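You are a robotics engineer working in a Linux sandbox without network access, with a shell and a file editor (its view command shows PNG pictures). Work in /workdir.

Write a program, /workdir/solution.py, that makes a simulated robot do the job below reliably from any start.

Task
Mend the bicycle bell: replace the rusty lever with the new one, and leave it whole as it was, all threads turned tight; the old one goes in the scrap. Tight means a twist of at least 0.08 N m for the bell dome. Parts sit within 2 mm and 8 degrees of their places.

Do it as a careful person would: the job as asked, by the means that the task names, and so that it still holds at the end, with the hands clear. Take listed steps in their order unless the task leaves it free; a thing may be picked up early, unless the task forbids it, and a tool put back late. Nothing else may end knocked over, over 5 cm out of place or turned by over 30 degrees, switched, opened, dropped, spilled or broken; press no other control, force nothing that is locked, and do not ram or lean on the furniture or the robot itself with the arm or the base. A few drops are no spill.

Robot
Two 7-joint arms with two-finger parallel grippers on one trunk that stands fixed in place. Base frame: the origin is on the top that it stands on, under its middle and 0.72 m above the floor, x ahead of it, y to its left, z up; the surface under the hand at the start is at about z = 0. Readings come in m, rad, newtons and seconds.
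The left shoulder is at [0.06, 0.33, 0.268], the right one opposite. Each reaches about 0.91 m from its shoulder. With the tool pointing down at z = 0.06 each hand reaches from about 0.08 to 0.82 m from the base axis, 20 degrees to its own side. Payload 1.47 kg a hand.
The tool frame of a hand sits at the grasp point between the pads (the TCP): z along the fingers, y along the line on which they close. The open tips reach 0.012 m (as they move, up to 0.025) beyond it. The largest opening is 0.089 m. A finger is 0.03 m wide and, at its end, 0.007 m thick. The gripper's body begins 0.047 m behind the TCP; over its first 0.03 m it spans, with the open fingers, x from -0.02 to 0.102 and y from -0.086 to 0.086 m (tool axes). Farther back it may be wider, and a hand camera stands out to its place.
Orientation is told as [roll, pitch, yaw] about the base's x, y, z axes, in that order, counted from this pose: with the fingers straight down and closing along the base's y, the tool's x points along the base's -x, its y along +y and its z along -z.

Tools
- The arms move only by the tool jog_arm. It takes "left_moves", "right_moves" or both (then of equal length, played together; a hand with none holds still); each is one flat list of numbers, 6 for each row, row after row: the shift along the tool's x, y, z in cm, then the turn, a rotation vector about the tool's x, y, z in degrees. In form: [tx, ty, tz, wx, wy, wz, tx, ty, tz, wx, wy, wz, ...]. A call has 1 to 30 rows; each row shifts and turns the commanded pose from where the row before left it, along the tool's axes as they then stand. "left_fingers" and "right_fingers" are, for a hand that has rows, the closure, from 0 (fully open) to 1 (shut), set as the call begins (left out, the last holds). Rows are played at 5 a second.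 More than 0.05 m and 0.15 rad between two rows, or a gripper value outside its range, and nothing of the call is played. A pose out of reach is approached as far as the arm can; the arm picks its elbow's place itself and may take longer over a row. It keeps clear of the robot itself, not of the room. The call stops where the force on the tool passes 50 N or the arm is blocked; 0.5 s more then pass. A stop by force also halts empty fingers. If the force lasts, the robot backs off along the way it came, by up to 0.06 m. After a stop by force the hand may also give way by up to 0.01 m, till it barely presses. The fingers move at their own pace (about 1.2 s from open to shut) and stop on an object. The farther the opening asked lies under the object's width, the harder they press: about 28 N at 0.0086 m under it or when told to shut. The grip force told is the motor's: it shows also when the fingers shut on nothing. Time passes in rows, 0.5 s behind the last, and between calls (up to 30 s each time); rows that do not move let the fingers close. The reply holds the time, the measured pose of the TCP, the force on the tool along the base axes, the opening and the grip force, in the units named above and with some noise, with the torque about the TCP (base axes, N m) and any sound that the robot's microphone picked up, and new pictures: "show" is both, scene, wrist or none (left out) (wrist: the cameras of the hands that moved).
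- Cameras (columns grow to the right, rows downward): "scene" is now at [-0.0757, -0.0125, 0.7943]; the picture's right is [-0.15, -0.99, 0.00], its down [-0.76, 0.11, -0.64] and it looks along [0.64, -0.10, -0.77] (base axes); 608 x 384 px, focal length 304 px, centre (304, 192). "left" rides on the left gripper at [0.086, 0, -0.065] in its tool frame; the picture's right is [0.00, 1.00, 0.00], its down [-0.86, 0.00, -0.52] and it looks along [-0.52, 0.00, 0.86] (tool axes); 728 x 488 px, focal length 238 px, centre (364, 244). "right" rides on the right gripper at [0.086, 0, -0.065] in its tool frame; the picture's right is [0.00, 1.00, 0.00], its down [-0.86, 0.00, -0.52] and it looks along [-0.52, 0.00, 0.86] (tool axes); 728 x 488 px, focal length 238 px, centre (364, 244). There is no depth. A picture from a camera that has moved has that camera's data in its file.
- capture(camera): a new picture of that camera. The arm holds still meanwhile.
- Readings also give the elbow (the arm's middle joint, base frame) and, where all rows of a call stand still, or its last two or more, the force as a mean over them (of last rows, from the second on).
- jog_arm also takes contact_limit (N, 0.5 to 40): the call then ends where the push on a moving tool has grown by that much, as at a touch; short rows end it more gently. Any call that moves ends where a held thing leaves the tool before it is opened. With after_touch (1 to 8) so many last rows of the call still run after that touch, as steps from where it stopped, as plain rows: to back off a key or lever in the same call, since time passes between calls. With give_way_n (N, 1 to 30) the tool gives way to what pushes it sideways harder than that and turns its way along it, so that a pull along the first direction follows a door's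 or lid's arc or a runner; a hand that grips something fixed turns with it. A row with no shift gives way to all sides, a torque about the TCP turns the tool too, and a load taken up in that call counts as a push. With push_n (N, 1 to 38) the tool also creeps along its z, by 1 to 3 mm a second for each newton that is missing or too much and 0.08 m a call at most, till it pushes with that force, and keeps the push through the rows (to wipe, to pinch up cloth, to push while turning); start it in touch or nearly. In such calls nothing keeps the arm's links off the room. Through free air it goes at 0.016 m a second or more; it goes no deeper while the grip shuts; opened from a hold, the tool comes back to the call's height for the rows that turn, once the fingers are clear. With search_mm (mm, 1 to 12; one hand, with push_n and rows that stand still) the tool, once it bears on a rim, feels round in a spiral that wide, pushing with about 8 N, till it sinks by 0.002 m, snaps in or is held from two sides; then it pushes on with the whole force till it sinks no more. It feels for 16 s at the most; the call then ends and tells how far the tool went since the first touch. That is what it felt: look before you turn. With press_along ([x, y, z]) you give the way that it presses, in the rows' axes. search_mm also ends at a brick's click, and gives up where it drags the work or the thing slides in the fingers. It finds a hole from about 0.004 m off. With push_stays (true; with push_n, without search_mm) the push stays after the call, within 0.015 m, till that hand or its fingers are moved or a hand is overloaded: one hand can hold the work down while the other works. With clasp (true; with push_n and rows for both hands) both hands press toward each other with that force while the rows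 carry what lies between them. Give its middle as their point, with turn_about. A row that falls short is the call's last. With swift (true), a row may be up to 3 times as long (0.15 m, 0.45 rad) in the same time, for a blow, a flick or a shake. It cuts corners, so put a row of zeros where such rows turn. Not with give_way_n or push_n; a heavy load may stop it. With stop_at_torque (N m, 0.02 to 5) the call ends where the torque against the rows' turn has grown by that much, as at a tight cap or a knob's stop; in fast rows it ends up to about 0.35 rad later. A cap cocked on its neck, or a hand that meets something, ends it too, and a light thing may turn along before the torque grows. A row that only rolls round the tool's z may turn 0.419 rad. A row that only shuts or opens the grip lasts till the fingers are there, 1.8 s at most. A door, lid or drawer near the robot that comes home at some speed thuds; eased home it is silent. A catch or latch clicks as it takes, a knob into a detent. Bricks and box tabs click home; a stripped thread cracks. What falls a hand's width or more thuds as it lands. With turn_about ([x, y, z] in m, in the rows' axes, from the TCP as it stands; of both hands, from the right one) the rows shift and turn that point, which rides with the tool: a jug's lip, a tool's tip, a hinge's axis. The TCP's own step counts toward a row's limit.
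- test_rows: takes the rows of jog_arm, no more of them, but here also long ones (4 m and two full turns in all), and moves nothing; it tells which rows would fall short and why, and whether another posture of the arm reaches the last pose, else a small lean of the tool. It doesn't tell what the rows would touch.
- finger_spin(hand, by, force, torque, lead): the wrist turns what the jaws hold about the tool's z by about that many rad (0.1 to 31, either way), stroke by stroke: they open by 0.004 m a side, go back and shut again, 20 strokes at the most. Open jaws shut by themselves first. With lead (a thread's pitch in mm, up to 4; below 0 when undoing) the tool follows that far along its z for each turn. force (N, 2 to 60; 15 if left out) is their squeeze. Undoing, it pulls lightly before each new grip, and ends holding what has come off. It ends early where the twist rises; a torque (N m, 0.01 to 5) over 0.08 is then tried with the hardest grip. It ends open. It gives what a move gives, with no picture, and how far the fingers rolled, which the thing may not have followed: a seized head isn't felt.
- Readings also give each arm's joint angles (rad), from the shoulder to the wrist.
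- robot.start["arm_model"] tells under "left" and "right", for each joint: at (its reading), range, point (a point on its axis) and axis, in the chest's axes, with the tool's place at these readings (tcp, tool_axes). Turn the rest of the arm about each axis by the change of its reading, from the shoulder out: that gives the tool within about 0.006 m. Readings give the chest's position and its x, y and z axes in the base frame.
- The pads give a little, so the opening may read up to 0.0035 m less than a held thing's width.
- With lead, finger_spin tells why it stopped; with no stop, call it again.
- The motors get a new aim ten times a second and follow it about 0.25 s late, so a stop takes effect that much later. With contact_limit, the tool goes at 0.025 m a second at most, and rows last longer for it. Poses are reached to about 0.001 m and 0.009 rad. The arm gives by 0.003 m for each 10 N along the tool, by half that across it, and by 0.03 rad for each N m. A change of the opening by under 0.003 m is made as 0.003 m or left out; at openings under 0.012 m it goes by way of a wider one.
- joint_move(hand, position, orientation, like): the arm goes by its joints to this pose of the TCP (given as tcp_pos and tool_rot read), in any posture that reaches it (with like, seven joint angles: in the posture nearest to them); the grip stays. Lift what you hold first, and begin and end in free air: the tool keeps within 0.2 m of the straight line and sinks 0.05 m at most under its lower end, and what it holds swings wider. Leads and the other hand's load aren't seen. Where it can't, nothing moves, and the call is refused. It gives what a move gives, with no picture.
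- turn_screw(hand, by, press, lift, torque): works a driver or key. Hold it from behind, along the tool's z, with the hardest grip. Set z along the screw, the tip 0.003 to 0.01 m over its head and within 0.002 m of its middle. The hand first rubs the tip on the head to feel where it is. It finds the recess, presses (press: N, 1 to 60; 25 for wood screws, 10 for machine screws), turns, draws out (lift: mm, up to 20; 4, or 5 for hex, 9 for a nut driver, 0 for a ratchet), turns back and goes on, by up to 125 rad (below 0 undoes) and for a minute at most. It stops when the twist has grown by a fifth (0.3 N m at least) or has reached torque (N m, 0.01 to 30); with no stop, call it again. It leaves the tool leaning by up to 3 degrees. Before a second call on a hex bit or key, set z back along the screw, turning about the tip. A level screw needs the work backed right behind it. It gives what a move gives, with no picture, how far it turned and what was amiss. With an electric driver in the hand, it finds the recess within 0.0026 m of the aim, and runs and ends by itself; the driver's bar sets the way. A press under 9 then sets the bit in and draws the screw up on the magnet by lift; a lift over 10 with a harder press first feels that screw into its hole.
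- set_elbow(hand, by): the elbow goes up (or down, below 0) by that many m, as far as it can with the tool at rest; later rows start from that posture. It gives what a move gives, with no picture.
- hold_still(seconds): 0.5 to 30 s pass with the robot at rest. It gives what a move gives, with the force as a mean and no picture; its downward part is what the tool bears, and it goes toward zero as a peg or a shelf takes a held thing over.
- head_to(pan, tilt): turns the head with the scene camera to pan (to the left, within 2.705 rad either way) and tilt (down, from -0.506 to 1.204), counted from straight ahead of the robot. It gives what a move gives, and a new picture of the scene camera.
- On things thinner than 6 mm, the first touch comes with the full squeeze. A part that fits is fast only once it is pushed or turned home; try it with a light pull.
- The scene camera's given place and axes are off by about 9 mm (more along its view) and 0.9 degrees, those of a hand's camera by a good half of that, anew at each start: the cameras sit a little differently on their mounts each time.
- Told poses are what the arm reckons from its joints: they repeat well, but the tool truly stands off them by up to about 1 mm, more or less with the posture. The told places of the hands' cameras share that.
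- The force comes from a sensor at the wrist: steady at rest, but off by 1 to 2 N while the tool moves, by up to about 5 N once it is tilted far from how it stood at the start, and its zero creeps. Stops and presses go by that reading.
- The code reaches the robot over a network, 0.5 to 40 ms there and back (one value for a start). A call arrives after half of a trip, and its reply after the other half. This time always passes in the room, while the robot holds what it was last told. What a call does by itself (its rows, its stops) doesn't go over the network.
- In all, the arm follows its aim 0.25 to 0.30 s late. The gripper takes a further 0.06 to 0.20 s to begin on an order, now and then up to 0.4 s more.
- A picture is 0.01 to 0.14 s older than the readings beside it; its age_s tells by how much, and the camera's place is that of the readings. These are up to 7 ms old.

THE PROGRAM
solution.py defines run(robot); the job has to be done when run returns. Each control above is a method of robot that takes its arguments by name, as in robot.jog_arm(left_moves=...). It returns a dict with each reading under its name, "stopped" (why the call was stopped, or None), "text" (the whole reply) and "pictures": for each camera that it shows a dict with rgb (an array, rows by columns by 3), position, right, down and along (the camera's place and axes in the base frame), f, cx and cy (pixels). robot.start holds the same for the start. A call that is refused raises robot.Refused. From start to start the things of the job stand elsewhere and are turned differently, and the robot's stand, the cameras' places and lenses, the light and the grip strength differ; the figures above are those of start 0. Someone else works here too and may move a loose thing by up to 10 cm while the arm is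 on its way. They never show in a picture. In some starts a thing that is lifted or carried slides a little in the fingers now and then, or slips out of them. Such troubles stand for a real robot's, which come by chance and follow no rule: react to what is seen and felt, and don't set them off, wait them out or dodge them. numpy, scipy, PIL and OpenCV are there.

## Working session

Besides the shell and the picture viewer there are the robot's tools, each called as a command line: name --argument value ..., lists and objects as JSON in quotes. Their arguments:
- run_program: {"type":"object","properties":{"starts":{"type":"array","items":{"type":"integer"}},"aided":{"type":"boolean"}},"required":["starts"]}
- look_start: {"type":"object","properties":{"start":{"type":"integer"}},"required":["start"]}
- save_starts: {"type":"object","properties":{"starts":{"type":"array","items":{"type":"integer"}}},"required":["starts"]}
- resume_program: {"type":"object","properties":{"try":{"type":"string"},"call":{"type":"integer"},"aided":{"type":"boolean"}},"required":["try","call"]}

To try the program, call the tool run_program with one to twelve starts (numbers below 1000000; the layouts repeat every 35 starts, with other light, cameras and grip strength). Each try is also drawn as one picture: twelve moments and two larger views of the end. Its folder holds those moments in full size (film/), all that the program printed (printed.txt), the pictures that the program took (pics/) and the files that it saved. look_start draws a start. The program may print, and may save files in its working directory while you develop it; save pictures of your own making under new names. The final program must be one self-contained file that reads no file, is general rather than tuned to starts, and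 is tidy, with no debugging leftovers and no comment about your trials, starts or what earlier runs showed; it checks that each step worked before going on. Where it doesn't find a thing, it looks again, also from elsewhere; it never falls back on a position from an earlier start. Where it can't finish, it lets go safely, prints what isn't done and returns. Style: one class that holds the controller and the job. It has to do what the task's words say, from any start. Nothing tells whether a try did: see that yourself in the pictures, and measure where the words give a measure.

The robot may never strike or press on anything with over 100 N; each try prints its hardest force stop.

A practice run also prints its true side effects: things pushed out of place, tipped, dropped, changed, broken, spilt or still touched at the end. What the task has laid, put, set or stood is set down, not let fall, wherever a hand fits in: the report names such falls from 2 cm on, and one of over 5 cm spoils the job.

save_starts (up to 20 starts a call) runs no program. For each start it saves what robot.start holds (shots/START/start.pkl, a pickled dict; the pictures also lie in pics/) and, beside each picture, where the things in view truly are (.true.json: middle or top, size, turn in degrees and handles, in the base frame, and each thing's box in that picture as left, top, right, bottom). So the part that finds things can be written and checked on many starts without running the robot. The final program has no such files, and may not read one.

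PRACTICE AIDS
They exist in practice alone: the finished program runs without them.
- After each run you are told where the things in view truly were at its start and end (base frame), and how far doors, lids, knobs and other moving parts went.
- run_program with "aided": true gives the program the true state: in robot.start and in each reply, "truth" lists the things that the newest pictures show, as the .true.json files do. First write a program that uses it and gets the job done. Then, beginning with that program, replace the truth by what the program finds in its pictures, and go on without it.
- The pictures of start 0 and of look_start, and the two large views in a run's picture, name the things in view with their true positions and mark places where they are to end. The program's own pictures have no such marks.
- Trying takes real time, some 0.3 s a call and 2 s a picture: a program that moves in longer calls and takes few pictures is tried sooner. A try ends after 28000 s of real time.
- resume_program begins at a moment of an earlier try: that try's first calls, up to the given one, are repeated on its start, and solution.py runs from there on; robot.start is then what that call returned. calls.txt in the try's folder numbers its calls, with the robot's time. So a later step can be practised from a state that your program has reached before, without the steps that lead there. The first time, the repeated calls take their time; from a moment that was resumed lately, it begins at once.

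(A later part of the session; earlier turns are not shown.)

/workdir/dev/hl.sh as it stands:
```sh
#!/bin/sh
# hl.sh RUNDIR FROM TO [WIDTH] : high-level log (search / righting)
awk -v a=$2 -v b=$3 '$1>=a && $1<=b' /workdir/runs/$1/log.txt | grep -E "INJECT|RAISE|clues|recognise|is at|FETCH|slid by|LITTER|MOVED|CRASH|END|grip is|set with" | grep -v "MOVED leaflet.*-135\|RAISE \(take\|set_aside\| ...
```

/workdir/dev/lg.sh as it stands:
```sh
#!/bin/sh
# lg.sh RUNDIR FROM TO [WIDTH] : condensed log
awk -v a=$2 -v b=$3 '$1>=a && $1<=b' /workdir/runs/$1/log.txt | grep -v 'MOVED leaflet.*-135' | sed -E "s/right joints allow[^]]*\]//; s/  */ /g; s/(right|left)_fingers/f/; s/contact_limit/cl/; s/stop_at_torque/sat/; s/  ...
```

```bash
cd /workdir; sed -n 430,860p src/d_job.py
```

```text
        if self.has_slid(view) and (self.load == "dome" or tilt_of(DOWN @ self.held) > 10 * DEG):
            raise RuntimeError(f"the {self.load} has slid in the fingers")
        solids, last = self.carried()
        spread = (3, 1, 0.3, 0.5, 4 if self.load == "striker" else 1, 1)
        fits = [fit([view], solids, last @ at(x), spread, self.bodies()) for x in (0, -3, 3)]
        place, share, _ = max(fits, key=lambda result: result[1])
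        if share < 0.4:
            raise RuntimeError(f"the {self.load} does not sit in the fingers as it should")
        self.held = inverse(self.tool()) @ place

    def measure_seat(self, name, view):
        """The seat of a part as this very picture shows it."""
        others = [(RACK, self.places["stand"]), *self.bodies("stand"), self.carried()]
        place, share, _ = fit([view], BASE, self.places["stand"], (0.3, 0.3, 0, 0, 0, 0.1), others, (3, 2, 2))
        return place @ PARTS[name].seat if share > 0.5 else self.seats[name]

    # ------------------------------------------------------------ taking

    def good_grips(self, name):
        """The grips with which the main hand can work at a part's seat."""
        shoulder, spare = self.shoulders[self.main_hand], 20 * DEG + STROKE * (name == "dome")
        targets = [(grip, self.seats[name] @ grip.tool) for grip in fitting_grips(name)]
        grips = [grip for grip, target in targets if arm_points(shoulder, target) is not None
                 and spare < to_polar(shoulder, target)[3] < 2 * np.pi - spare]
        if not grips:
            raise RuntimeError(f"the seat of the {name} is out of reach")
        return grips

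    def has_missed(self, target):
        ways = [difference(target, miss) for miss in self.misses]
        return any(np.linalg.norm(way[:3]) < 3 * MM and np.linalg.norm(way[3:]) < 10 * DEG for way in ways)

    def close_on(self, name, grip):
        """Moves in over a part and grips it."""
        target = self.places[name] @ grip.tool
        self.slide(target @ shift(z=-0.03), opening=grip.opening)
        if not self.slide(target, 5 * MM, contact_limit=4) or difference(self.tool(), target)[2] < 1.5 * MM:
            self.stay(opening=grip.shut)
            if self.holds(grip):
                return
        self.misses.append(target)
        raise RuntimeError(f"the fingers did not get hold of the {name}")

    def take_up(self, name, grip):
        """Notes the gripped part as the load, centred between the fingers."""
        self.load, self.grip = name, grip
        self.held = inverse(self.tool()) @ self.places.pop(name)
        self.held[1, 3] = inverse(grip.tool)[1, 3]
        self.seated.discard(name)

    def pick(self, name, grips, turns=(np.eye(4),)):
        """Picks a loose part up with the first grip that gets at it, turned by one of the turns. Tells if one does."""
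        for spin, grip in product(turns, grips):
            target = self.places[name] @ spin @ grip.tool
            if not self.has_missed(target) and self.go(target @ BACK, grip.opening, target, name):
                self.places[name] = self.places[name] @ spin
                if not self.confirm(name):
                    raise RuntimeError(f"the {name} is not where it was")
                self.close_on(name, grip)
                self.take_up(name, grip)
                self.slide(self.tool() @ BACK)
                return True
        return False

    def reach_seat(self, name):
        """Brings the open fingers over a part in the bell and measures how that is turned. Returns the grip."""
        for grip in sorted(self.good_grips(name), key=lambda grip: self.has_missed(self.places[name] @ grip.tool)):
            if self.go(shift(z=HOVER) @ self.places[name] @ grip.tool, grip.opening):
                if not self.confirm(name):
                    raise RuntimeError(f"the {name} is not seen in the bell")
                return grip
        raise RuntimeError(f"the hand does not get at the {name}")

    def lift_out(self, name):
        grip = self.reach_seat(name)
        self.close_on(name, grip)
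        if name == "dome":
            self.unscrew(grip)
        self.take_up(name, grip)
        if self.rise(LIFT, 5 * MM, contact_limit=10):
            raise RuntimeError(f"the {name} does not come off")

    def fetch(self, name):
        """Moves a part that lies awkwardly to a handy spot, and as far upright as one grip allows."""
        grips = list(loose_grips(name, self.places[name]))
        if not self.pick(name, grips):
            self.call_other_hand()
            if not self.pick(name, grips):
                raise RuntimeError(f"neither hand gets at the {name}")
        self.lay_down()
        if self.hand != self.main_hand:
            self.use(self.main_hand)

    def take(self, name):
        """Gets a part into the main hand, with a grip that fits it into the bell."""
        for _ in range(8):
            self.find_lost()
            if name in self.seated:
                self.lift_out(name)
                return
            if tilt_of(self.places[name]) < 8 * DEG:
                if self.pick(name, self.good_grips(name), spins(name)):
                    return
                self.shun(self.places[name])
            self.fetch(name)
        raise RuntimeError(f"the {name} cannot be got into the hand as is needed")

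    # ------------------------------------------------------------ putting down

    def let_go(self, place):
        """Opens the fingers, notes where the load stays, and draws the hand back."""
        name, self.load = self.load, None
        self.places[name] = place
        self.stay(opening=self.grip.opening)
        self.rise(0.01, 5 * MM)
        self.rise(HOVER - 0.01)

    def leave_on(self, level):
        """Lets go of the load where it touches a level. It counts as lost unless it is seen to stand right there."""
        name, place = self.load, self.tool() @ self.held
        upright = tilt_of(place) < 30 * DEG
        self.let_go(shift(*place[:2, 3], level) @ turn(z=yaw_of(place)) if upright else place)
        if not (upright and self.confirm(name) and distance(self.places[name], place) < 5 * MM):
            self.lose(name)

    def resting(self, spot, twist, *lean):
        """The tool pose with this twist and lean that rests the load on a spot."""
        tool, solids = from_polar(self.shoulders[self.hand], *self.polar(spot)[:2], 0, twist, *lean), SHAPES[self.load]
        lowest = min(bottom_of(solids, tool @ self.held), apply(tool, hand_points(self.grip.width))[:, 2].min())
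        return pose(spot[:3, 3] - [*middle_of(solids, tool @ self.held)[:2, 3], lowest]) @ tool

    def twists(self, across=False):
        """Twists of the hand, all round or only those at which it pitches across the arm's plane; the nearest first."""
        now = self.polar(self.tool())[3]
        twists = [90 * DEG, 270 * DEG] if across else (now + np.arange(8) * 45 * DEG) % (2 * np.pi)
        return sorted(twists, key=lambda twist: abs(twist - now))

    def is_cramped(self, spot):
        """Whether the main arm could not work over a spot, for want of reach or of room."""
        arm = arm_points(self.shoulders[self.main_hand], spot @ shift(z=0.02) @ DOWN)
        return arm is None or any(gap(arm, *body) < ARM_ROOM + 2 * MM for body in self.bodies())

    def shun(self, spot):
        self.bare[np.linalg.norm(CELLS - spot[:2, 3], axis=-1) < 0.02] = False

    def free_spots(self):
        """Places on the bare table with room around them, the handiest first."""
        room = cv2.distanceTransform(self.bare.astype(np.uint8), cv2.DIST_L2, 5) * CELL
        spots = CELLS[::2, ::2][room[::2, ::2] > 0.06]
        for name, place in self.places.items():
            spots = spots[np.linalg.norm(spots - place[:2, 3], axis=1) > (0.14 if name == "tray" else 0.085)]
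        cost = np.linalg.norm(spots - self.places["stand"][:2, 3], axis=1)
        for hand in {self.hand, self.main_hand}:
            radius = np.linalg.norm(spots - self.shoulders[hand][:2], axis=1)
            cost += 3 * np.abs(radius - np.clip(radius, 0.28, 0.62))
        return sorted((shift(*spot, self.level) for spot in spots[np.argsort(cost)[:480:3]]), key=self.is_cramped)[:80]

    def reach_spot(self):
        """Brings the load over a free spot, as upright as may be and handy for the next grip. Returns spot and pose.

        The hand leans far only across the arm's plane, where the wrist has the most room.
        """
        best, good = setting_pitch(self.load, self.held, self.grip.width)[0], self.good_grips(self.load)[0].tool
        for pitch, spot in product((best, 0.8 * best, 0.5 * best, 0.0), self.free_spots()):
            across = abs(pitch) > 20 * DEG or tilt_of(DOWN @ turn(y=pitch) @ self.held) > 20 * DEG
            for twist in self.twists(across):
                target = self.resting(spot, twist, 0, pitch)
                handy = 40 * DEG < to_polar(self.shoulders[self.main_hand], target @ self.held @ good)[3] < 320 * DEG
                if (handy or across) and self.go(shift(z=LIFT) @ target, goal=target):
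                    return spot, target
        raise RuntimeError(f"there is no free spot for the {self.load}")

    def tip_over(self):
        """Presses the rim of the leaning dome on the table and draws it along, which turns it between the fingers."""
        start, back = self.tool(), self.carried()[1][:3, 2] * [-1, -1, 0]
        step = pose(back / np.linalg.norm(back) * 0.01)
        for _ in range(6):
            onward = step @ self.tool()
            if onward[2, 3] > start[2, 3] - 5 * MM and self.clear([shift(z=7 * MM) @ onward], self.width()):
                self.slide(onward, 1 * MM, push_n=9, press_along=(-start[2, :3]).tolist())

    def lay_down(self):
        """Sets the load down on the table."""
        for attempt in range(8):
            spot, target = self.reach_spot()
            view = self.look()
            if attempt < 4 and self.has_slid(view):
                continue
            if attempt > 3 or not is_littered(view, spot, [self.carried()]):
                if self.touch_down(target, 5 * MM, 6 * MM) < 5 * MM or attempt > 3:
                    if self.load == "dome" and 35 * DEG < tilt_of(self.carried()[1]) < 85 * DEG:
                        self.tip_over()
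                    self.leave_on(self.level)
                    return
                self.rise(LIFT)
            self.shun(spot)
        raise RuntimeError(f"the {self.load} was not set down")

    # ------------------------------------------------------------ the thread

    def wind_back(self, grip, angle):
        """Lets go of the dome and turns the hand to the start of a stroke."""
        start = self.seats["dome"] @ turn(z=angle) @ grip.tool
        self.spin(wrap(yaw_of(start) - yaw_of(self.tool())), opening=grip.opening)
        if np.linalg.norm(difference(self.tool(), start)[:3]) > 0.7 * MM:
            self.slide(start)

    def stroke(self, grip, angle, step=22.5 * DEG, **options):
        """Grips the dome and turns it. Tells whether the robot stopped on the way."""
        stopped = self.spin(angle, step, opening=grip.shut, **options)
        if not self.holds(grip):
            raise RuntimeError("the fingers do not hold the dome")
        return stopped

    def unscrew(self, grip):
        """Turns the dome stroke by stroke till a light pull lifts it. If it has caught, it is run in a little first.

        The strokes are counted, so that it can end turned as it was.
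        """
        for count in range(40):
            self.wind_back(grip, -STROKE)
            self.stroke(grip, 2 * STROKE)
            if abs(self.torque()) > CAUGHT:
                self.wind_back(grip, STROKE)
                self.stroke(grip, -STROKE, 7.5 * DEG, stop_at_torque=0.06)
            elif not self.rise(4 * MM, 1.1 * MM, contact_limit=2.5):
                self.places["dome"] = self.tool() @ inverse(grip.tool) @ turn(z=(2 * count + 1) * STROKE + RESERVE)
                return
        raise RuntimeError("the dome does not come off")

    def screw_on(self, grip):
        """Turns the dome down its thread till it is tight."""
        for count in range(30):
            self.wind_back(grip, STROKE)
            press = {} if count else {"push_n": 3}
            if self.stroke(grip, -2 * STROKE, 7.5 * DEG, stop_at_torque=0.06, **press) and self.tighten(grip):
                return
        raise RuntimeError("the dome does not get tight")

    def tighten(self, grip):
        """Turns the dome on in small steps till the torque is well over what is asked. Tells whether it got there."""
        self.wind_back(grip, STROKE)
        rest = [self.torque()]
        for _ in range(2):
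            self.stay()
            rest.append(self.torque())
        torques = [0.0]
        for _ in range(25):
            self.stroke(grip, -2 * DEG, 2 * DEG)
            torques.append(self.torque() - np.mean(rest))
            if np.mean(torques[-2:]) > TIGHT:
                return True
        return False

    # ------------------------------------------------------------ the steps of the job

    def set_aside(self, name):
        """Takes a part out of the bell and stands it on the table."""
        if not self.stands(name):
            self.take(name)
            self.lay_down()
        if not self.stands(name):
            raise RuntimeError(f"the {name} does not stand where it was put")

    def reach_tray(self):
        """Brings the load over the tray, leaning out if that is far. Returns the pose that rests it there."""
        spot = self.places["tray"] @ shift(z=TRAY_FLOOR)
        pitch = setting_pitch(self.load, self.held, self.grip.width)[0]
        for lean, extra, twist in product((0, 15, 25, 35, 45), (pitch, 0.0), self.twists()):
            target = self.resting(spot, twist, *outward(lean * DEG, twist) + [0, extra])
            if self.go(shift(z=HOVER) @ target, goal=target):
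                return target
        raise RuntimeError("the hand does not reach the tray")

    def scrap(self, name):
        """Sets a part down in the tray."""
        if name in self.seated or not self.pick(name, loose_grips(name, self.places[name])):
            if self.in_tray(name):
                return
            self.take(name)
        target, before = self.reach_tray(), self.places["tray"]
        if not self.confirm("tray"):
            raise RuntimeError("the tray is not where it was")
        if self.touch_down(pose(self.places["tray"][:3, 3] - before[:3, 3]) @ target, 6 * MM, 6 * MM) > 12 * MM:
            raise RuntimeError(f"the {name} met something over the tray")
        self.rise(1.5 * MM)
        self.leave_on(self.level + TRAY_FLOOR)
        self.find_lost()
        if not self.in_tray(name):
            raise RuntimeError(f"the {name} is not in the tray")

    def slip_on(self, name, seat):
        """Lowers the load over its pin till it sits."""
        target = seat @ inverse(self.held)
        down = (inverse(target)[:3, :3] @ [0, 0, -1]).tolist()
        self.slide(shift(z=PARTS[name].pin + 5 * MM) @ target, 5 * MM)
        self.slide(shift(z=-1 * MM) @ target, 1 * MM, contact_limit=1.5)
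        for feel, slack in ((False, 1.3 * MM), (False, 2.5 * MM), (True, 1.3 * MM), (False, 2.5 * MM)):
            height = self.tool()[2, 3] - target[2, 3]
            if feel and height > PARTS[name].pin - 3 * MM:
                self.stay(5, push_n=5, search_mm=3, press_along=down)
            else:
                self.stay(min(8 + int(max(height, 0) / 1.3 / MM), 30), push_n=4, give_way_n=1, press_along=down)
            slack = 4 * MM if name == "dome" else slack
            if self.tool()[2, 3] - target[2, 3] > slack and self.has_slid(self.look()):
                target = seat @ inverse(self.held)
            if self.carried()[1][2, 3] - seat[2, 3] < slack:
                if distance(self.carried()[1], seat) < 4 * MM:
                    return
                break
        raise RuntimeError(f"the {name} does not go onto its pin")

    def bring_in(self, name):
        """Takes a part and lowers it into its seat, where it stays in the fingers."""
        self.take(name)
        self.measure_load(self.look())
        if not self.go(shift(z=LIFT) @ self.seats[name] @ inverse(self.held)):
            raise RuntimeError(f"the hand does not get the {name} to the bell")
        view = self.look()
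        self.measure_load(view)
        self.slip_on(name, self.measure_seat(name, view))

    def leave_in_seat(self, name):
        self.seated.add(name)
        self.let_go(self.seats[name])
        if not self.confirm(name):
            raise RuntimeError(f"the {name} is not seen in its seat")

    def install(self, name):
        """Puts a part on its pin, unless it is all the way down on that already."""
        if name not in self.seated or self.places[name][2, 3] > self.seats[name][2, 3] + MM:
            self.bring_in(name)
            self.leave_in_seat(name)

    def straighten(self, name):
        """Checks how a part in the bell is turned, and turns it to its place if it is off."""
        self.install(name)
        for _ in range(3):
            grip = self.reach_seat(name)
            if abs(difference(self.seats[name], self.places[name])[5]) < 3 * DEG:
                return
            self.close_on(name, grip)
            self.take_up(name, grip)
            self.jog(self.rows(line(self.tool(), self.seats[name] @ inverse(self.held), 1 * MM, 0.03)))
            self.leave_in_seat(name)
        raise RuntimeError(f"the {name} does not stay straight")

    def screw_down(self, name):
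        """Checks the works, puts the dome on, turns it tight, and feels that it sits as low as it did at first."""
        self.set_aside(name)
        self.straighten("new lever")
        self.straighten("striker")
        self.bring_in(name)
        self.load, self.places[name] = None, self.seats[name]
        self.seated.add(name)
        self.screw_on(self.grip)
        self.stay(opening=self.grip.opening)
        self.rise(HOVER)
        if self.feel_dome() > 1.3 * MM:
            raise RuntimeError("the dome sits too high")

    # ------------------------------------------------------------ the job, and its mishaps

    def withdraw(self):
        """Draws the hand up out of what it was doing. Tells whether it was held back."""
        if not self.load:
            self.stay(opening=min(self.width() + PLAY, WIDEST))
        height = np.clip(self.level + 0.16 - self.tool()[2, 3], 0, LIFT if self.load else HOVER)
        return self.rise(height, 5 * MM, contact_limit=10)

    def recover(self, name):
        """Empties the hand after a mishap with a part, and stops trusting in where that is."""
        if not self.load:
            self.lose(name)
        if self.withdraw() and self.load:
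            self.let_go(self.tool() @ self.held)
            self.lose(name)
        if self.load:
            self.lay_down()
        if "stand" in self.places:
            self.use(self.main_hand)

    def persist(self, step, *names):
        """Does a step, after each mishap anew. Tells whether it worked in the end."""
        for attempt in range(ATTEMPTS):
            try:
                if attempt:
                    self.recover(names[0])
                if step != self.survey:
                    self.find_lost()
                step(*names)
                return True
            except Exception as mishap:
                print(f"Mishap: {mishap}.")
        return False

    def give_up(self):
        """Sets down what the hand holds, right where it is, and takes the hand away."""
        try:
            if self.load:
                self.touch_down(shift(z=self.level - bottom_of(*self.carried())) @ self.tool(), 6 * MM, 6 * MM)
                self.let_go(self.tool() @ self.held)
            self.withdraw()
        except (RuntimeError, self.robot.Refused) as mishap:
            print(f"Mishap: {mishap}.")

    def mend(self):
        steps = [("find the bell, the {} and the {}", self.survey, "tray", "new lever"),
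                 *(("take the {} off", self.set_aside, name) for name in ("dome", "striker", "gear")),
                 ("put the {} in the scrap", self.scrap, "rusty lever"),
                 *(("fit the {}", self.install, name) for name in ("new lever", "gear", "striker")),
                 ("screw the {} on tight", self.screw_down, "dome"),
                 ("set the {} straight", self.straighten, "new lever")]
        for index, (_, step, *names) in enumerate(steps):
            if not self.persist(step, *names):
                self.give_up()
                print("Not done:", "; ".join(text.format(*names) for text, _, *names in steps[index:]))
                return
        self.rise(0.1)
        print("The bell is mended and the rusty lever is in the scrap.")


def run(robot):
    BellMender(robot).mend()
```

```bash
cd /workdir; cat src/b_vision.py; cat dev/debug.py; cat dev/x_slip.py
```

```text
# ---------------------------------------------------------------- pictures

COLOURS = {"table": (155, 190, 165), "red": (160, 45, 45), "gold": (180, 135, 25), "blue": (35, 85, 190),
           "rust": (140, 72, 45), "cream": (215, 212, 195), "steel": (150, 152, 160), "chrome": (150, 150, 155),
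           "black": (35, 35, 38), "hole": (5, 5, 5)}
PALETTE = list(COLOURS)
RGB = np.array(list(COLOURS.values()), float)


def colour_masks(rgb):
    """For each colour of the palette, the pixels that may show it."""
    smooth = cv2.GaussianBlur(rgb, (0, 0), 0.7)
    hue, saturation, value = cv2.split(cv2.cvtColor(smooth, cv2.COLOR_RGB2HSV))
    green = 1 - smooth[..., 0] / np.maximum(smooth[..., 1], 1)
    table = (hue > 70) & (hue < 185) & (saturation > 0.04) & (saturation < 0.45) & (value > 50)
    table &= green > 0.4 * (np.percentile(green[table], 85) if table.any() else 0)
    vivid = (saturation > 0.4) & (value > 35)
    hue = (hue + 30) % 360 - 30
    return np.stack([table,
                     vivid & (hue < 11),
                     vivid & (hue > 28) & (hue < 62),
                     vivid & (hue > 205) & (hue < 250) & (value > 60),
                     vivid & (hue > 7) & (hue < 32),
                     ~table & ~vivid & (value > 110),
                     ~table & ~vivid,
                     ~table,
                     ~table & (value < 100),
                     value >= 0])


def camera_of(picture):
    axes = np.array([picture["right"], picture["down"], picture["along"]], float).T
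    return pose(picture["position"], Rotation.from_matrix(axes).as_matrix())


def view_of(picture, carrier=np.eye(4), mount=None, covers=()):
    """A picture with its camera, which sits on a carrier or else where it is told to be.

    covers are bodies in front of the lens whose edges are not to be trusted.
    """
    rgb = np.asarray(picture["rgb"], np.float32)
    return SimpleNamespace(rgb=rgb, masks=colour_masks(rgb), carrier=carrier, covers=list(covers),
                           camera=camera_of(picture) if mount is None else carrier @ mount, focal=picture["f"],
                           centre=np.array([picture["cx"], picture["cy"]]) - 0.5, size=np.array(rgb.shape[1::-1]))


def project(view, points, camera=None):
    local = apply(inverse(view.camera if camera is None else camera), points)
    return local[..., :2] / np.maximum(local[..., 2:], 1e-3) * view.focal + view.centre


def rays_of(view, pixels):
    flat = (np.asarray(pixels, float) - view.centre) / view.focal
    rays = np.concatenate([flat, np.ones_like(flat[..., :1])], -1) @ view.camera[:3, :3].T
    return rays / np.linalg.norm(rays, axis=-1, keepdims=True)


def on_level(view, pixel, height):
    """Where a pixel's ray meets a level; far off if it does not look down."""
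    ray, origin = rays_of(view, pixel), view.camera[:3, 3]
    return origin + ray * (height - origin[2]) / min(ray[2], -1e-3)


def inside(view, pixels):
    return ((pixels >= 2) & (pixels < view.size - 3)).all(-1)


def shows(view, colour, points):
    """Whether the picture has the colour at each of the points."""
    pixels = project(view, points)
    column, row = np.moveaxis(np.clip(pixels.round(), 0, view.size - 1).astype(int), -1, 0)
    return inside(view, pixels) & view.masks[PALETTE.index(colour), row, column]


def paint(view, bodies, corner, size, step=1):
    """The colours that the bodies give a window of the picture; 0 where none of them is."""
    canvas = np.zeros(tuple(size[::-1]), np.uint8)
    pieces = [(apply(place, piece.corners), piece.colour) for solids, place in bodies for piece in solids]
    for corners, colour in sorted(pieces, key=lambda piece: piece[0][:, 2].max()):
        ahead = corners[(corners - view.camera[:3, 3]) @ view.camera[:3, 2] > 0.02]
        if len(ahead):
            pixels = (project(view, ahead) - corner) / step
            cv2.fillConvexPoly(canvas, cv2.convexHull((pixels * 8).astype(np.int32)), PALETTE.index(colour), shift=3)
    return canvas


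def overlay(view, masks, solids, place):
    """Slides a body's likeness over the picture: how well it agrees at best, and by what shift in pixels.

    masks are the picture's colours, but the first tells where it shows what is known to be there.
    """
    pixels = project(view, apply(place, corners_of(solids)))
    extent = np.ptp(pixels, axis=0)
    step = int(np.ceil(extent.max() / 48))
    play = int(extent.max() / step / 2) + 2
    corner = np.floor(pixels.min(0)).astype(int) - 5 * step
    size = (extent / step).astype(int) + 11
    likeness = paint(view, [(solids, place)], corner, size, step)
    body = (likeness > 0).astype(np.uint8)
    ring = cv2.dilate(body, np.ones((7, 7))) - cv2.dilate(body, np.ones((3, 3)))
    columns, rows = (corner[k] + step * np.arange(-play, size[k] + play) for k in (0, 1))
    window = masks[:, np.clip(rows, 0, view.size[1] - 1)[:, None], np.clip(columns, 0, view.size[0] - 1)]
    window &= inside(view, np.stack(np.meshgrid(columns, rows), -1))

    def count(index, template):
        return cv2.matchTemplate(window[index].astype(np.float32), template.astype(np.float32), cv2.TM_CCORR)

    within = sum(count(index, likeness == index) for index in np.unique(likeness)[1:]) / body.sum()
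    scores = within * count(0, ring) / ring.sum()
    row, column = np.unravel_index(scores.argmax(), scores.shape)
    return scores[row, column], (np.array([column, row]) - play) * step


def sightings(view, solids, poses, others, near, radius):
    """Where a body may stand, by its colours: (score, pose) pairs, the best first.

    poses are those to try, apart from their place on the table; it is looked for within the
    radius about the point near.
    """
    known = paint(view, [*others, *view.covers], (0, 0), view.size)
    explained = (known > 0) & np.take_along_axis(view.masks, known[None], 0)[0]
    masks = view.masks & ~explained
    masks[0] |= explained
    key = view.masks[PALETTE.index(solids[0].colour)]
    taken = cv2.dilate((key & explained).astype(np.uint8), np.ones((3, 3)))
    _, _, stats, middles = cv2.connectedComponentsWithStats((key & (taken == 0)).astype(np.uint8))
    centre = solids[0].corners.mean(0)
    sides = np.sort(np.ptp(solids[0].corners, axis=0))
    span = np.ptp(corners_of(solids), axis=0).max()
    blobs = []
    for area, middle in zip(stats[1:, cv2.CC_STAT_AREA], middles[1:]):
        point = on_level(view, middle, apply(poses[0], centre)[2])
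        depth = np.linalg.norm(point - view.camera[:3, 3])
        scale = view.focal / depth
        if (np.linalg.norm(point[:2] - near[:2]) < radius + span / 2
                and max(0.12 * sides[1] * sides[2] * scale ** 2, 4) < area < 3 * (span * scale) ** 2
                and cast(view, [middle], others)[0][0] > depth - 8 * MM):
            blobs.append((-area / scale ** 2, *middle))
    found = []
    for _, *middle in sorted(blobs)[:6]:
        tries = []
        for stance in poses:
            spot = apply(stance, centre)
            score, offset = overlay(view, masks, solids, pose(on_level(view, middle, spot[2]) - spot) @ stance)
            tries.append((score, pose(on_level(view, middle + offset, spot[2]) - spot) @ stance))
        found += sorted(tries, key=lambda pair: -pair[0])[:1]
    return sorted(found, key=lambda pair: -pair[0])


def cast(view, pixels, bodies):
    """The distance and the colour of the first solid that each pixel shows."""
    rays = rays_of(view, pixels)
    depth, colour = np.full(len(rays), np.inf), np.zeros(len(rays), int)
    for solids, place in bodies:
        origin, local = apply(inverse(place), view.camera[:3, 3]), rays @ place[:3, :3]
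        for piece in solids:
            reach = entry(piece, origin, local)
            colour[reach < depth] = PALETTE.index(piece.colour)
            depth = np.minimum(depth, reach)
    return depth, colour


def outline(view, solids, place, others):
    """The visible colour edges of a body: points in its frame, their normals, and the colours on both sides."""
    points, normals, inner = [], [], []
    for piece in solids:
        pixels = project(view, apply(place, piece.corners))
        ring = cv2.convexHull(pixels.astype(np.float32), returnPoints=False)[:, 0]
        ring = np.append(ring, ring[0])
        sides = np.diff(pixels[ring], axis=0)
        run = np.append(0, np.cumsum(np.linalg.norm(sides, axis=1)))
        stops = np.arange(1, run[-1], max(2, run[-1] / 200))
        side = sides[np.searchsorted(run, stops, "right") - 1]
        points.append(np.stack([np.interp(stops, run, axis) for axis in piece.corners[ring].T], 1))
        normals.append(side[:, ::-1] * [1, -1] / np.linalg.norm(side, axis=1, keepdims=True))
        inner.append(np.full(len(stops), PALETTE.index(piece.colour)))
    points, normals, inner = (np.concatenate(column) for column in (points, normals, inner))
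    world = apply(place, points)
    pixels = project(view, world)
    bodies = [(solids, place), *others, *view.covers]
    outer = cast(view, pixels + 1.5 * normals, bodies)[1]
    keep = inside(view, pixels) & (outer != inner) & (cast(view, pixels - 1.5 * normals, bodies)[1] == inner)
    keep &= cast(view, pixels, bodies)[0] > np.linalg.norm(world - view.camera[:3, 3], axis=1) - 1.5 * MM
    for side in (-3, 3):
        keep &= np.isinf(cast(view, pixels + side * normals, view.covers)[0])
    return points[keep], normals[keep], inner[keep], outer[keep]


def edge_strength(view, spots, normals, change):
    """How much the picture changes across each spot in the way that the change of colour expects."""
    def sample(offset):
        grid = np.ascontiguousarray(spots + offset, np.float32)
        return cv2.remap(view.rgb, grid, None, cv2.INTER_LINEAR, borderMode=cv2.BORDER_REPLICATE)

    across, along = 0.75 * normals[:, None], 0.6 * normals[:, None, ::-1] * [1, -1]
    step = sum(sample(side + across) - sample(side - across) for side in (along, -along)) / 2
    lighter = change.mean(1, keepdims=True)
    tint = change - lighter
    vivid = np.linalg.norm(tint, axis=1, keepdims=True)
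    light = np.where(np.abs(lighter) > 70, step.mean(2) * np.sign(lighter), np.abs(step.mean(2)))
    return np.einsum("nkc,nc->nk", step, tint / np.maximum(vivid, 20)) + light * np.where(vivid > 60, 0.25, 0.8)


def match(view, solids, place, others, reach):
    """Pairs a body's edges with those of the picture: points, normals, pixels and weights."""
    points, normals, inner, outer = outline(view, solids, place, others)
    if not len(points):
        return points, normals, normals, np.zeros(0)
    pixels = project(view, apply(place, points))
    offsets = np.arange(-reach, reach + 0.1, 0.5)
    spots = pixels[:, None] + offsets[:, None] * normals[:, None]
    strength = edge_strength(view, spots, normals, RGB[outer] - RGB[inner])
    found = (strength * np.exp(-0.5 * (offsets / reach) ** 2)).argmax(1)
    best = np.clip(found, 1, len(offsets) - 2)
    before, peak, after = (strength[np.arange(len(best)), best + k] for k in (-1, 0, 1))
    fraction = np.clip((after - before) / np.maximum(2 * (2 * peak - before - after), 1e-3), -1, 1)
    weight = np.clip((peak - 4) / 25, 0, 1) * (found == best)
    return points, normals, pixels + (offsets[best] + 0.5 * fraction)[:, None] * normals, weight


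def fit(views, solids, place, spread, others=(), reaches=(5, 3, 2, 2), axes=None, mount=None, guesses=None):
    """Moves a body till its edges lie on those of the pictures.

    spread tells how far it may shift (mm) and turn (degrees) in the given axes, else in its own. With a
    mount, that of the camera is fitted too. guesses tell where each picture by itself shows the body.
    Returns the pose, the share of the outline that was found, and the mount.
    """
    spread = np.array([*spread, 4, 4, 4, 0.6, 0.6, 0.6]) * np.tile(np.repeat([MM, DEG], 3), 2)
    free = np.diag(spread)[(spread > 0) & (np.arange(12) < (6 if mount is None else 12))]
    numbers, share = np.zeros(len(free)), 0.0
    axes = place if axes is None else axes
    local = inverse(axes) @ place

    def poses(values):
        change = values @ free
        return axes @ nudge(change[:6]) @ local, None if mount is None else mount @ nudge(change[6:])

    def misses(values, matches):
        body, seat = poses(values)
        cameras = [view.camera if mount is None else view.carrier @ seat for view in views]
        return np.concatenate([((project(view, apply(body, points), camera) - pixels) * normals).sum(1)
                               for view, camera, (points, normals, pixels, _) in zip(views, cameras, matches)])

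    for reach in reaches:
        bodies, guesses = guesses or [poses(numbers)[0]] * len(views), None
        matches = [match(view, solids, body, others, reach) for view, body in zip(views, bodies)]
        trust = np.concatenate([pairs[3] for pairs in matches])
        if len(trust) < 10:
            return place, 0.0, mount
        for _ in range(4):
            miss = misses(numbers, matches)
            slopes = np.stack([(misses(numbers + 0.01 * unit, matches) - miss) / 0.01 for unit in np.eye(len(free))], 1)
            weighted = slopes.T * trust / (1 + (miss / (0.3 * reach)) ** 2)
            numbers = numbers - np.linalg.solve(weighted @ slopes + np.eye(len(free)), weighted @ miss + numbers)
        share = np.mean((trust > 0.15) & (np.abs(misses(numbers, matches)) < 1.0))
        if mount is not None:
            for view in views:
                view.camera = view.carrier @ poses(numbers)[1]
    return poses(numbers)[0], share, poses(numbers)[1]


def recognise(views, solids, rests, levels, others, near, guesses=()):
    """How a body lies near a point, from pictures of several sides: how well that fits, and its pose.

    rests are the directions in it that may point up, levels the heights on which it may lie. That it
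    leans or hangs on something is believed only if it fits clearly better.
    """
    guesses, results = list(guesses), [(0.0, None)]
    for up, level in product(rests, levels):
        poses = stances(solids, up, level)
        found = [pair for view in views for pair in sightings(view, solids, poses, others, near, 0.04)]
        guesses += [place for score, place in sorted(found, key=lambda pair: -pair[0])[:2] if score > 0.25]
    for place in guesses:
        for spread, doubt in (((5, 5, 0, 0, 0, 10), 0.0), ((5, 5, 3, 10, 10, 10), 0.1)):
            place, share, _ = fit(views, solids, place, spread, others, (8, 5, 3, 2, 2), middle_of(solids, place))
            if bottom_of(solids, place) > min(levels) - 2.5 * MM:
                results.append((share - doubt, place))
    return max(results, key=lambda result: result[0])


# ======== dev only
import pickle, time, traceback, functools
LOG = open('log.txt', 'w', buffering=1)
G = SimpleNamespace(truth={}, n=0, calls=0, depth=0, me=None, t=0, quiet=False)
CAP_CALLS = 1300
class Cap(BaseException): pass
def log(*a): print('%4d %6.1f' % (G.calls, G.t), ' ' * G.depth, *a, file=LOG)
def P(m):
    if m is None: return 'None'
    r = Rotation.from_matrix(m[:3, :3]); tilt = np.degrees(np.arccos(np.clip(abs(m[2, 2]), -1, 1)))
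    return '(%.1f %.1f %.1f y%.1f t%.1f)' % (*(m[:3, 3] * 1000), np.degrees(yaw_of(m if m[2, 2] > 0 else m @ DOWN)), tilt)
def N(v): return '[' + ' '.join('%.1f' % x for x in np.array(v) * np.repeat([1000, 1 / DEG], 3)) + ']'
TN = {'dome': 'bell dome', 'gear': 'double gear', 'tray': 'scrap', 'stand': 'bell dome'}
def TR(name):
    t = G.truth.get(TN.get(name, name))
    return '' if t is None else 'TRUE %s y%s t%s' % (t.get('centre'), t['yaw'], t.get('tilt'))
def ELB(o, h):
    a = arm_points(G.me.shoulders[h], pose(o[h + '_tcp_pos'], Rotation.from_euler('xyz', o[h + '_tool_rot']).as_matrix()) @ DOWN)
    return -1 if a is None else 1000 * np.linalg.norm(a[7] - o[h + '_elbow'])
class Spy:
    def __init__(s, r): s.r = r; s.start = r.start; s.Refused = r.Refused; s.note(r.start)
    def note(s, o):
        for t in (o.get('truth') or []) if not isinstance(o.get('truth'), dict) else o['truth'].get('things', []): s.one(t)
    def one(s, t):
        n = t['name']
        if n == 'leaflet' and t['yaw'] == 180 or 'centre' not in t: return
        o = G.truth.get(n); G.truth[n] = t; m = G.me
        if o and m and n != TN.get(m.load, m.load):
            d = np.linalg.norm(np.subtract(o['centre'], t['centre'])); a = abs(wrap(o['yaw'] - t['yaw'], 360))
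            if (d > .0025 or a > 2.5 or abs(o['tilt'] - t['tilt']) > 3) and not (n == 'bell dome' and d < .004): log('  MOVED', n, o['centre'], o['yaw'], o['tilt'], '->', t['centre'], t['yaw'], t['tilt'])
    def __getattr__(s, k):
        def f(**a):
            G.calls += 1
            if G.calls > CAP_CALLS: raise Cap('too many calls')
            try: o = getattr(s.r, k)(**a)
            except s.r.Refused as e: log('REFUSED', k, e); raise
            s.note(o); G.t = o.get('time', G.t); h = G.me.hand
            if k == 'test_rows':
                if 'every row is in reach' not in o['text']: log('  ~', o['text'][:200].replace('\n', ' '))
            elif k not in ('capture', 'head_to'):
                extra = [x.replace('the force on the tool', 'F') for x in o['text'].split('\n') if not x.startswith(('left', 'right', 'time', 'chest', 'head'))]
                n = len(a.get(h + '_moves', [])) // 6
                log('  .', h[0], k[:5], n, {x: (round(y, 2) if isinstance(y, float) else y) for x, y in a.items() if not x.endswith('moves') and x not in ('press_along', 'like', 'position', 'orientation', 'hand')} or '',
                    P(pose(o[h + '_tcp_pos'], Rotation.from_euler('xyz', o[h + '_tool_rot']).as_matrix())), 'F', np.round(o[h + '_ft_force'], 1), 'Tz', o[h + '_ft_torque'][2], 'w%.1f' % (o[h + '_grip_width'] * 1000), 'el %.0f' % ELB(o, h), (' '.join(extra))[:230], TR(G.me.load) if G.me.load else '')
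            return o
        return f
_fit = fit
NOM = pose((.086, 0, -.065), Rotation.from_matrix(np.array([[0, 1, 0], [-.857, 0, -.515], [-.515, 0, .857]]).T).as_matrix())
def fit(views, solids, place, spread, *a, **k):
    o = _fit(views, solids, place, spread, *a, **k); mount = k.get('mount')
    if len(views) == 1 and any(solids is SHAPES[n] for n in ('bell', 'stand')) or G.quiet: return o
    name = [n for n, s in SHAPES.items() if s is solids] or ['base']
    log('  fit', name[0], 'v%d' % getattr(views[-1], 'n', -1), 'share %.2f' % o[1], P(o[0]), 'moved', N(difference(place, o[0])), '' if mount is None else 'mount ' + N(difference(NOM, o[2])), TR(name[0]))
    return o
_recognise = recognise
def recognise(views, solids, *a, **k):
    G.quiet = True
    try: o = _recognise(views, solids, *a, **k)
    finally: G.quiet = False
    log('  recognise', [v.n for v in views], '%.2f' % o[0], P(o[1])); return o
_clues = BellMender.clues
def clues(self, name, *a):
    o = _clues(self, name, *a); u = []
    for c in o:
        if all(distance(c[1], x[1]) > .04 for x in u): u.append(c)
    log('  clues', name, *['%.2f%s' % (c[0], P(c[1])) for c in u[:3]], TR(name)); return o
BellMender.clues = clues
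_litter = is_littered
def is_littered(*a):
    o = _litter(*a)
    if o: log('  LITTERED')
    return o
_look = BellMender.look
def look(self):
    v = _look(self); v.n = G.n; G.n += 1
    cv2.imwrite('v%03d.jpg' % v.n, v.rgb[..., ::-1].astype("uint8"), [cv2.IMWRITE_JPEG_QUALITY, 97, cv2.IMWRITE_JPEG_SAMPLING_FACTOR, cv2.IMWRITE_JPEG_SAMPLING_FACTOR_444])
    pickle.dump(dict(carrier=v.carrier, mount=self.mounts[self.hand], elbow=self.state[self.hand + '_elbow'], camera=v.camera, focal=v.focal, centre=v.centre, tool=self.tool(), width=self.width(), places=dict(self.places), load=self.load, held=self.held, truth=dict(G.truth), level=self.level, hand=self.hand, seated=set(self.seated)), open('v%03d.pkl' % v.n, 'wb'))
    pickle.dump({k: x for k, x in self.__dict__.items() if k not in ('robot', 'state', 'grip')} | {'grip': self.grip and tuple(self.grip), 'state': {k: x for k, x in self.state.items() if k not in ('pictures', 'truth')}}, open('m%04d.pkl' % G.calls, 'wb'))
    log('  look v%d' % v.n); return v
BellMender.look = look
def traced(name):
    f = getattr(BellMender, name)
    @functools.wraps(f)
    def g(self, *a, **k):
        log(name.upper(), *[x for x in a if isinstance(x, (str, float, int))]); G.depth += 1
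        try:
            h0 = self.held
            o = f(self, *a, **k)
            if name == 'has_slid' and o: log('slid by', N(difference(h0, self.held)), TR(self.load))
            if name == 'inspect' and o: log('is at', P(self.places[a[0]]), 'tilt %.0f' % (tilt_of(self.places[a[0]]) / DEG), 'mid', P(middle_of(SHAPES[a[0]], self.places[a[0]])), a[0] in self.seated, TR(a[0]))
            if isinstance(o, (bool, float, np.bool_, np.floating)): log('->', name, o)
            if name == 'survey':
                for n, p in self.places.items(): log('place', n, P(p), TR(n))
            if name == 'slip_on': log('seat error', N(difference(a[1], self.tool() @ self.held)))
            if name == 'measure_load': log('held vs grip', N(difference(inverse(self.grip.tool), self.held)))
            return o
        except RuntimeError as e: log('RAISE', name, e); raise
        except Exception as e: log('BUG', name, traceback.format_exc(limit=-2)); print('BUG', name, repr(e)); raise
        finally: G.depth -= 1
    setattr(BellMender, name, g)
for _n in 'survey find_bell use feel_dome locate search inspect confirm has_slid measure_load close_on let_go pick lay_down tip_over reach_spot reach_tray fetch take reach_seat unscrew screw_on tighten slip_on install straighten set_aside scrap screw_down recover give_up look_with_head'.split():
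    if hasattr(BellMender, _n): traced(_n)
_init = BellMender.__init__
def init(self, robot): G.me = self; _init(self, robot)
BellMender.__init__ = init
_run = run
def run(robot):
    t0 = time.time()
    try: _run(Spy(robot))
    except (Exception, Cap) as e: log('CRASH', traceback.format_exc()); print('CRASH', repr(e))
    log('END real %.0f s cpu %.0f' % (time.time() - t0, time.process_time()))

def restored(robot, run, call):
    r = Spy(robot); d = pickle.load(open('/workdir/runs/%s/m%04d.pkl' % (run, call), 'rb'))
    m = BellMender.__new__(BellMender); G.me = m; m.__dict__.update(d); m.robot = r; m.grip = d['grip'] and Grip(*d['grip']); G.calls = call
    return m

import sys as _sys
COV = set()
def _line(frame, event, arg):
    if event == 'line': COV.add(frame.f_lineno)
    return _line
_run2 = run
def run(robot):
    _sys.settrace(lambda frame, event, arg: _line if frame.f_code.co_filename.endswith('solution.py') and frame.f_code.co_firstlineno > 500 and frame.f_code.co_name[0] != '<' else None)
    try: _run2(robot)
    finally: _sys.settrace(None); pickle.dump(COV, open('cov.pkl', 'wb'))

# ---- dev: make the hand lose its load at some random moments
F = SimpleNamespace(rng=None, plan={}, count={})
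_follow = BellMender.follow
def follow(self, path, opening):
    if F.rng is None:
        F.rng = np.random.default_rng(int(self.robot.start['pictures']['scene']['rgb'].astype('int64').sum()) + SEED)
        carries = [('dome', 0), ('striker', 0), ('gear', 0), ('rusty lever', 0), ('new lever', 0), ('gear', 1), ('striker', 1), ('dome', 1)]
        F.plan = {carries[i] for i in F.rng.choice(8, DROPS, replace=False)}; log('PLAN', F.plan)
    key = (self.load, int(self.load != 'new lever' and 'new lever' in self.seated))
    if self.load and key in F.plan:
        F.plan.discard(key); k = int(F.rng.integers(1, len(path))) if len(path) > 1 else 1
        _follow(self, path[:k], opening)
        name, self.load = self.load, None
        log('INJECT', name, P(self.tool() @ self.held)); print('INJECT', name)
        self.jog(self.rows(path[k:k + 2] or [self.tool()]), opening=self.grip.opening + .005)
        self.stay(2); self.load = name
        self.stay(opening=self.grip.shut)
    _follow(self, path, opening)
BellMender.follow = follow
SEED, DROPS = 7, 3
```

```bash
cd /workdir; sh dev/hl.sh 039_start65 100 130 230; echo ------; sh dev/lg.sh 039_start65 110 116 260; echo -----; sh dev/lg.sh 041_start204 158 166 260
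```

```text
117 slid by [-3 0 -3 -0 14 -0] TRUE [0.279,-0.137,0.039] y-59 t17
------
 111 171.0 . r 10 (381.9 -394.8 71.6 y68.2 t0.2) F [0.1 -0.1 0.2] Tz 0.0 w11.2 TRUE [0.381, -0.398, 0.039] y-112.0 t18
 112 171.0 look v12
 112 171.0 HAS_SLID
 112 171.0 fit striker v12 share 0.27 (379.9 -400.9 34.7 y-111.6 t1.0) moved [0.0 0.3 -0.7 -0.1 1.1 0.3] TRUE [0.381, -0.398, 0.039] y-112.0 t18
 112 171.0 fit striker v12 share 0.40 (380.5 -399.1 32.9 y-111.7 t10.1) moved [0.2 0.2 -1.9 0.1 3.2 0.2] TRUE [0.381, -0.398, 0.039] y-112.0 t18
 112 171.0 fit striker v12 share 0.20 (379.3 -401.8 36.8 y-111.9 t7.1) moved [-0.5 0.1 0.5 0.1 0.0 0.1] TRUE [0.381, -0.398, 0.039] y-112.0 t18
 112 171.0 -> has_slid False
 113 173.6 . r 7 {cl: 4} (382.4 -393.7 41.7 y68.7 t0.1) F [0. 0.1 0.8] Tz 0.0 w11.2 STOP 7  TRUE [0.381, -0.397, 0.01] y-111.0 t17
 114 174.6 . r 2 (382.5 -394.2 77.3 y68.7 t0.1) F [-0.1 0. 0.2] Tz 0.0 w11.2 TRUE [0.381, -0.398, 0.045] y-111.0 t17
 114 174.6 REACH_SPOT
 116 177.9 . r 13 (277.0 -134.0 70.8 y120.9 t0.2) F [0. 0. 0.1] Tz 0.0 w11.2 TRUE [0.279, -0.137, 0.039] y-59.0 t17
-----
 158 236.2 . r 3 (175.0 -164.1 71.5 y-23.8 t15.3) F [0. 0.2 0.2] Tz 0.01 w6.7 TRUE [0.165, -0.153, 0.047] y86.0 t4
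 158 236.2 -> pick True
 158 236.2 LAY_DOWN
 158 236.2 REACH_SPOT
 160 238.2 . r 7 (286.5 -152.3 64.6 y-37.8 t14.8) F [-0.5 0.2 0.2] Tz 0.01 w6.7 TRUE [0.28, -0.139, 0.04] y72.0 t5
 161 238.2 look v21
 161 238.2 HAS_SLID
 161 238.2 fit new lever v21 share 0.89 (268.3 -137.8 34.8 y-37.1 t2.3) moved [-1.2 -0.0 -0.8 0.1 -1.6 0.6] TRUE [0.28, -0.139, 0.04] y72.0 t5
 161 238.2 fit new lever v21 share 0.79 (268.6 -138.1 33.8 y-37.2 t3.4) moved [0.3 0.1 2.0 0.2 -2.7 0.5] TRUE [0.28, -0.139, 0.04] y72.0 t5
 161 238.2 fit new lever v21 share 0.84 (268.5 -137.9 34.1 y-37.3 t3.5) moved [-1.2 0.1 2.5 0.2 4.1 0.4] TRUE [0.28, -0.139, 0.04] y72.0 t5
 161 238.2 fit new lever v21 share 0.88 (268.5 -137.9 34.3 y-37.1 t2.8) moved [0.6 0.0 -1.5 0.1 -9.1 0.6] TRUE [0.28, -0.139, 0.04] y72.0 t5
 161 238.2 fit new lever v21 share 0.86 (268.7 -138.0 33.7 y-37.4 t4.3) moved [-1.2 0.1 5.5 0.3 11.4 0.3] TRUE [0.28, -0.139, 0.04] y72.0 t5
 161 238.2 fit new lever v21 share 0.79 (268.7 -138.2 33.8 y-37.1 t2.6) moved [2.6 -0.1 -3.0 -0.0 -17.0 0.7] TRUE [0.28, -0.139, 0.04] y72.0 t5
 161 238.2 fit new lever v21 share 0.85 (268.7 -138.0 33.6 y-37.6 t5.1) moved [-0.2 0.2 9.8 0.4 19.5 -0.0] TRUE [0.28, -0.139, 0.04] y72.0 t5
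 161 238.2 fit new lever v21 share 0.79 (269.2 -138.7 31.4 y-37.1 t1.0) moved [5.8 -0.2 -5.1 0.1 -22.8 0.6] TRUE [0.28, -0.139, 0.04] y72.0 t5
 161 238.2 -> has_slid False
 162 241.4 . r 7 {cl: 4} (286.0 -152.5 33.6 y-38.3 t15.0) F [0.2 0.4 0.8] Tz 0.02 w6.7 STOP 7  TRUE [0.28, -0.139, 0.009] y72.0 t4
 163 242.4 . r 2 (286.5 -152.7 69.1 y-38.2 t14.9) F [0.1 0.3 0.1] Tz 0.01 w6.7 TRUE [0.28, -0.139, 0.045] y72.0 t4
 163 242.4 REACH_SPOT
 165 244.1 . r 5 (365.6 -112.8 62.1 y-39.0 t15.0) F [-0.3 -0.1 -0.2] Tz -0.01 w6.7 TRUE [0.359, -0.099, 0.038] y71.0 t4
 166 244.1 look v22
 166 244.1 HAS_SLID
 166 244.1 fit new lever v22 share 0.87 (347.2 -98.3 32.4 y-37.9 t1.8) moved [-1.2 0.0 -0.8 0.1 -1.4 0.6] TRUE [0.359, -0.099, 0.038] y71.0 t4
 166 244.1 fit new lever v22 share 0.81 (347.6 -98.6 31.3 y-38.1 t3.0) moved [0.4 0.0 1.9 0.2 -2.6 0.5] TRUE [0.359, -0.099, 0.038] y71.0 t4
 166 244.1 fit new lever v22 share 0.84 (347.4 -98.4 31.8 y-38.2 t2.8) moved [-1.3 0.1 2.7 0.2 4.6 0.4] TRUE [0.359, -0.099, 0.038] y71.0 t4
 166 244.1 fit new lever v22 share 0.87 (347.3 -98.4 32.1 y-38.0 t2.0) moved [0.5 0.0 -1.3 0.1 -8.6 0.6] TRUE [0.359, -0.099, 0.038] y71.0 t4
 166 244.1 fit new lever v22 share 0.84 (347.5 -98.4 31.7 y-38.3 t3.3) moved [-1.3 0.1 5.9 0.3 12.1 0.2] TRUE [0.359, -0.099, 0.038] y71.0 t4
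 166 244.1 fit new lever v22 share 0.80 (347.6 -98.7 31.4 y-37.9 t2.3) moved [2.5 -0.0 -3.0 -0.0 -16.8 0.7] TRUE [0.359, -0.099, 0.038] y71.0 t4
 166 244.1 fit new lever v22 share 0.86 (347.5 -98.4 31.4 y-38.4 t4.2) moved [-0.2 0.2 10.1 0.4 20.2 0.1] TRUE [0.359, -0.099, 0.038] y71.0 t4
 166 244.1 fit new lever v22 share 0.72 (347.7 -98.9 29.8 y-38.1 t3.4) moved [4.9 -0.1 -4.6 0.1 -20.2 0.6] TRUE [0.359, -0.099, 0.038] y71.0 t4
 166 244.1 -> has_slid False
```

```bash
cd /workdir; cat dev/hl.sh dev/lg.sh; grep -n "RAISE\|REFUSED\|INJECT\|BUG" runs/045_start342/log.txt | cut -c1-220 | head -40
```

```text
#!/bin/sh
# hl.sh RUNDIR FROM TO [WIDTH] : high-level log (search / righting)
awk -v a=$2 -v b=$3 '$1>=a && $1<=b' /workdir/runs/$1/log.txt | grep -E "INJECT|RAISE|clues|recognise|is at|FETCH|slid by|LITTER|MOVED|CRASH|END|grip is|set with" | grep -v "MOVED leaflet.*-135\|RAISE \(take\|set_aside\|install\|scrap\|screw_down\|lay_down\|pick\|fetch\) " | sed -E "s/  */ /g; s/^ ?([0-9]+) [0-9.]+/\1/; s/\.[0-9]\b//g; s/, /,/g" | cut -c1-${4:-150}
#!/bin/sh
# lg.sh RUNDIR FROM TO [WIDTH] : condensed log
awk -v a=$2 -v b=$3 '$1>=a && $1<=b' /workdir/runs/$1/log.txt | grep -v 'MOVED leaflet.*-135' | sed -E "s/right joints allow[^]]*\]//; s/  */ /g; s/(right|left)_fingers/f/; s/contact_limit/cl/; s/stop_at_torque/sat/; s/ jog_a//; s/'//g; s/stopped in row/STOP/; s/\((right|left) hand\)//; s/: F changed by as much.*got//; s/ el -?[0-9]+ / /; s/\[ /[/; s/ \]/]/" | cut -c1-${4:-170}
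176: 110  177.4     INJECT striker (348.7 61.2 101.8 y30.8 t0.4)
181: 113  180.5     RAISE reach_spot the striker slipped out of the fingers
182: 113  180.5    RAISE lay_down the striker slipped out of the fingers
183: 113  180.5   RAISE set_aside the striker slipped out of the fingers
375: 227  346.1    INJECT rusty lever (444.1 109.2 101.0 y-65.1 t0.0)
381: 230  349.4    RAISE reach_tray the rusty lever slipped out of the fingers
382: 230  349.4   RAISE scrap the rusty lever slipped out of the fingers
446: 278  420.9   RAISE scrap the rusty lever met something over the tray
535: 317  478.1    RAISE inspect the hand did not get to where it was sent
536: 317  478.1   RAISE search the hand did not get to where it was sent
542: 321  480.4    REFUSED joint_move it found no way there; nothing moved
543: 321  480.4    BUG use Traceback (most recent call last):
551: 321  480.4   BUG recover Traceback (most recent call last):
564: 325  482.7    REFUSED joint_move it found no way there; nothing moved
565: 325  482.7    BUG use Traceback (most recent call last):
573: 325  482.7   BUG recover Traceback (most recent call last):
586: 329  485.1    REFUSED joint_move it found no way there; nothing moved
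587: 329  485.1    BUG use Traceback (most recent call last):
595: 329  485.1   BUG recover Traceback (most recent call last):
608: 333  487.4    REFUSED joint_move it found no way there; nothing moved
609: 333  487.4    BUG use Traceback (most recent call last):
617: 333  487.4   BUG recover Traceback (most recent call last):
630: 337  489.7    REFUSED joint_move it found no way there; nothing moved
631: 337  489.7    BUG use Traceback (most recent call last):
639: 337  489.7   BUG recover Traceback (most recent call last):
652: 341  492.1    REFUSED joint_move it found no way there; nothing moved
653: 341  492.1    BUG use Traceback (most recent call last):
661: 341  492.1   BUG recover Traceback (most recent call last):
674: 345  494.4    REFUSED joint_move it found no way there; nothing moved
675: 345  494.4    BUG use Traceback (most recent call last):
683: 345  494.4   BUG recover Traceback (most recent call last):
```

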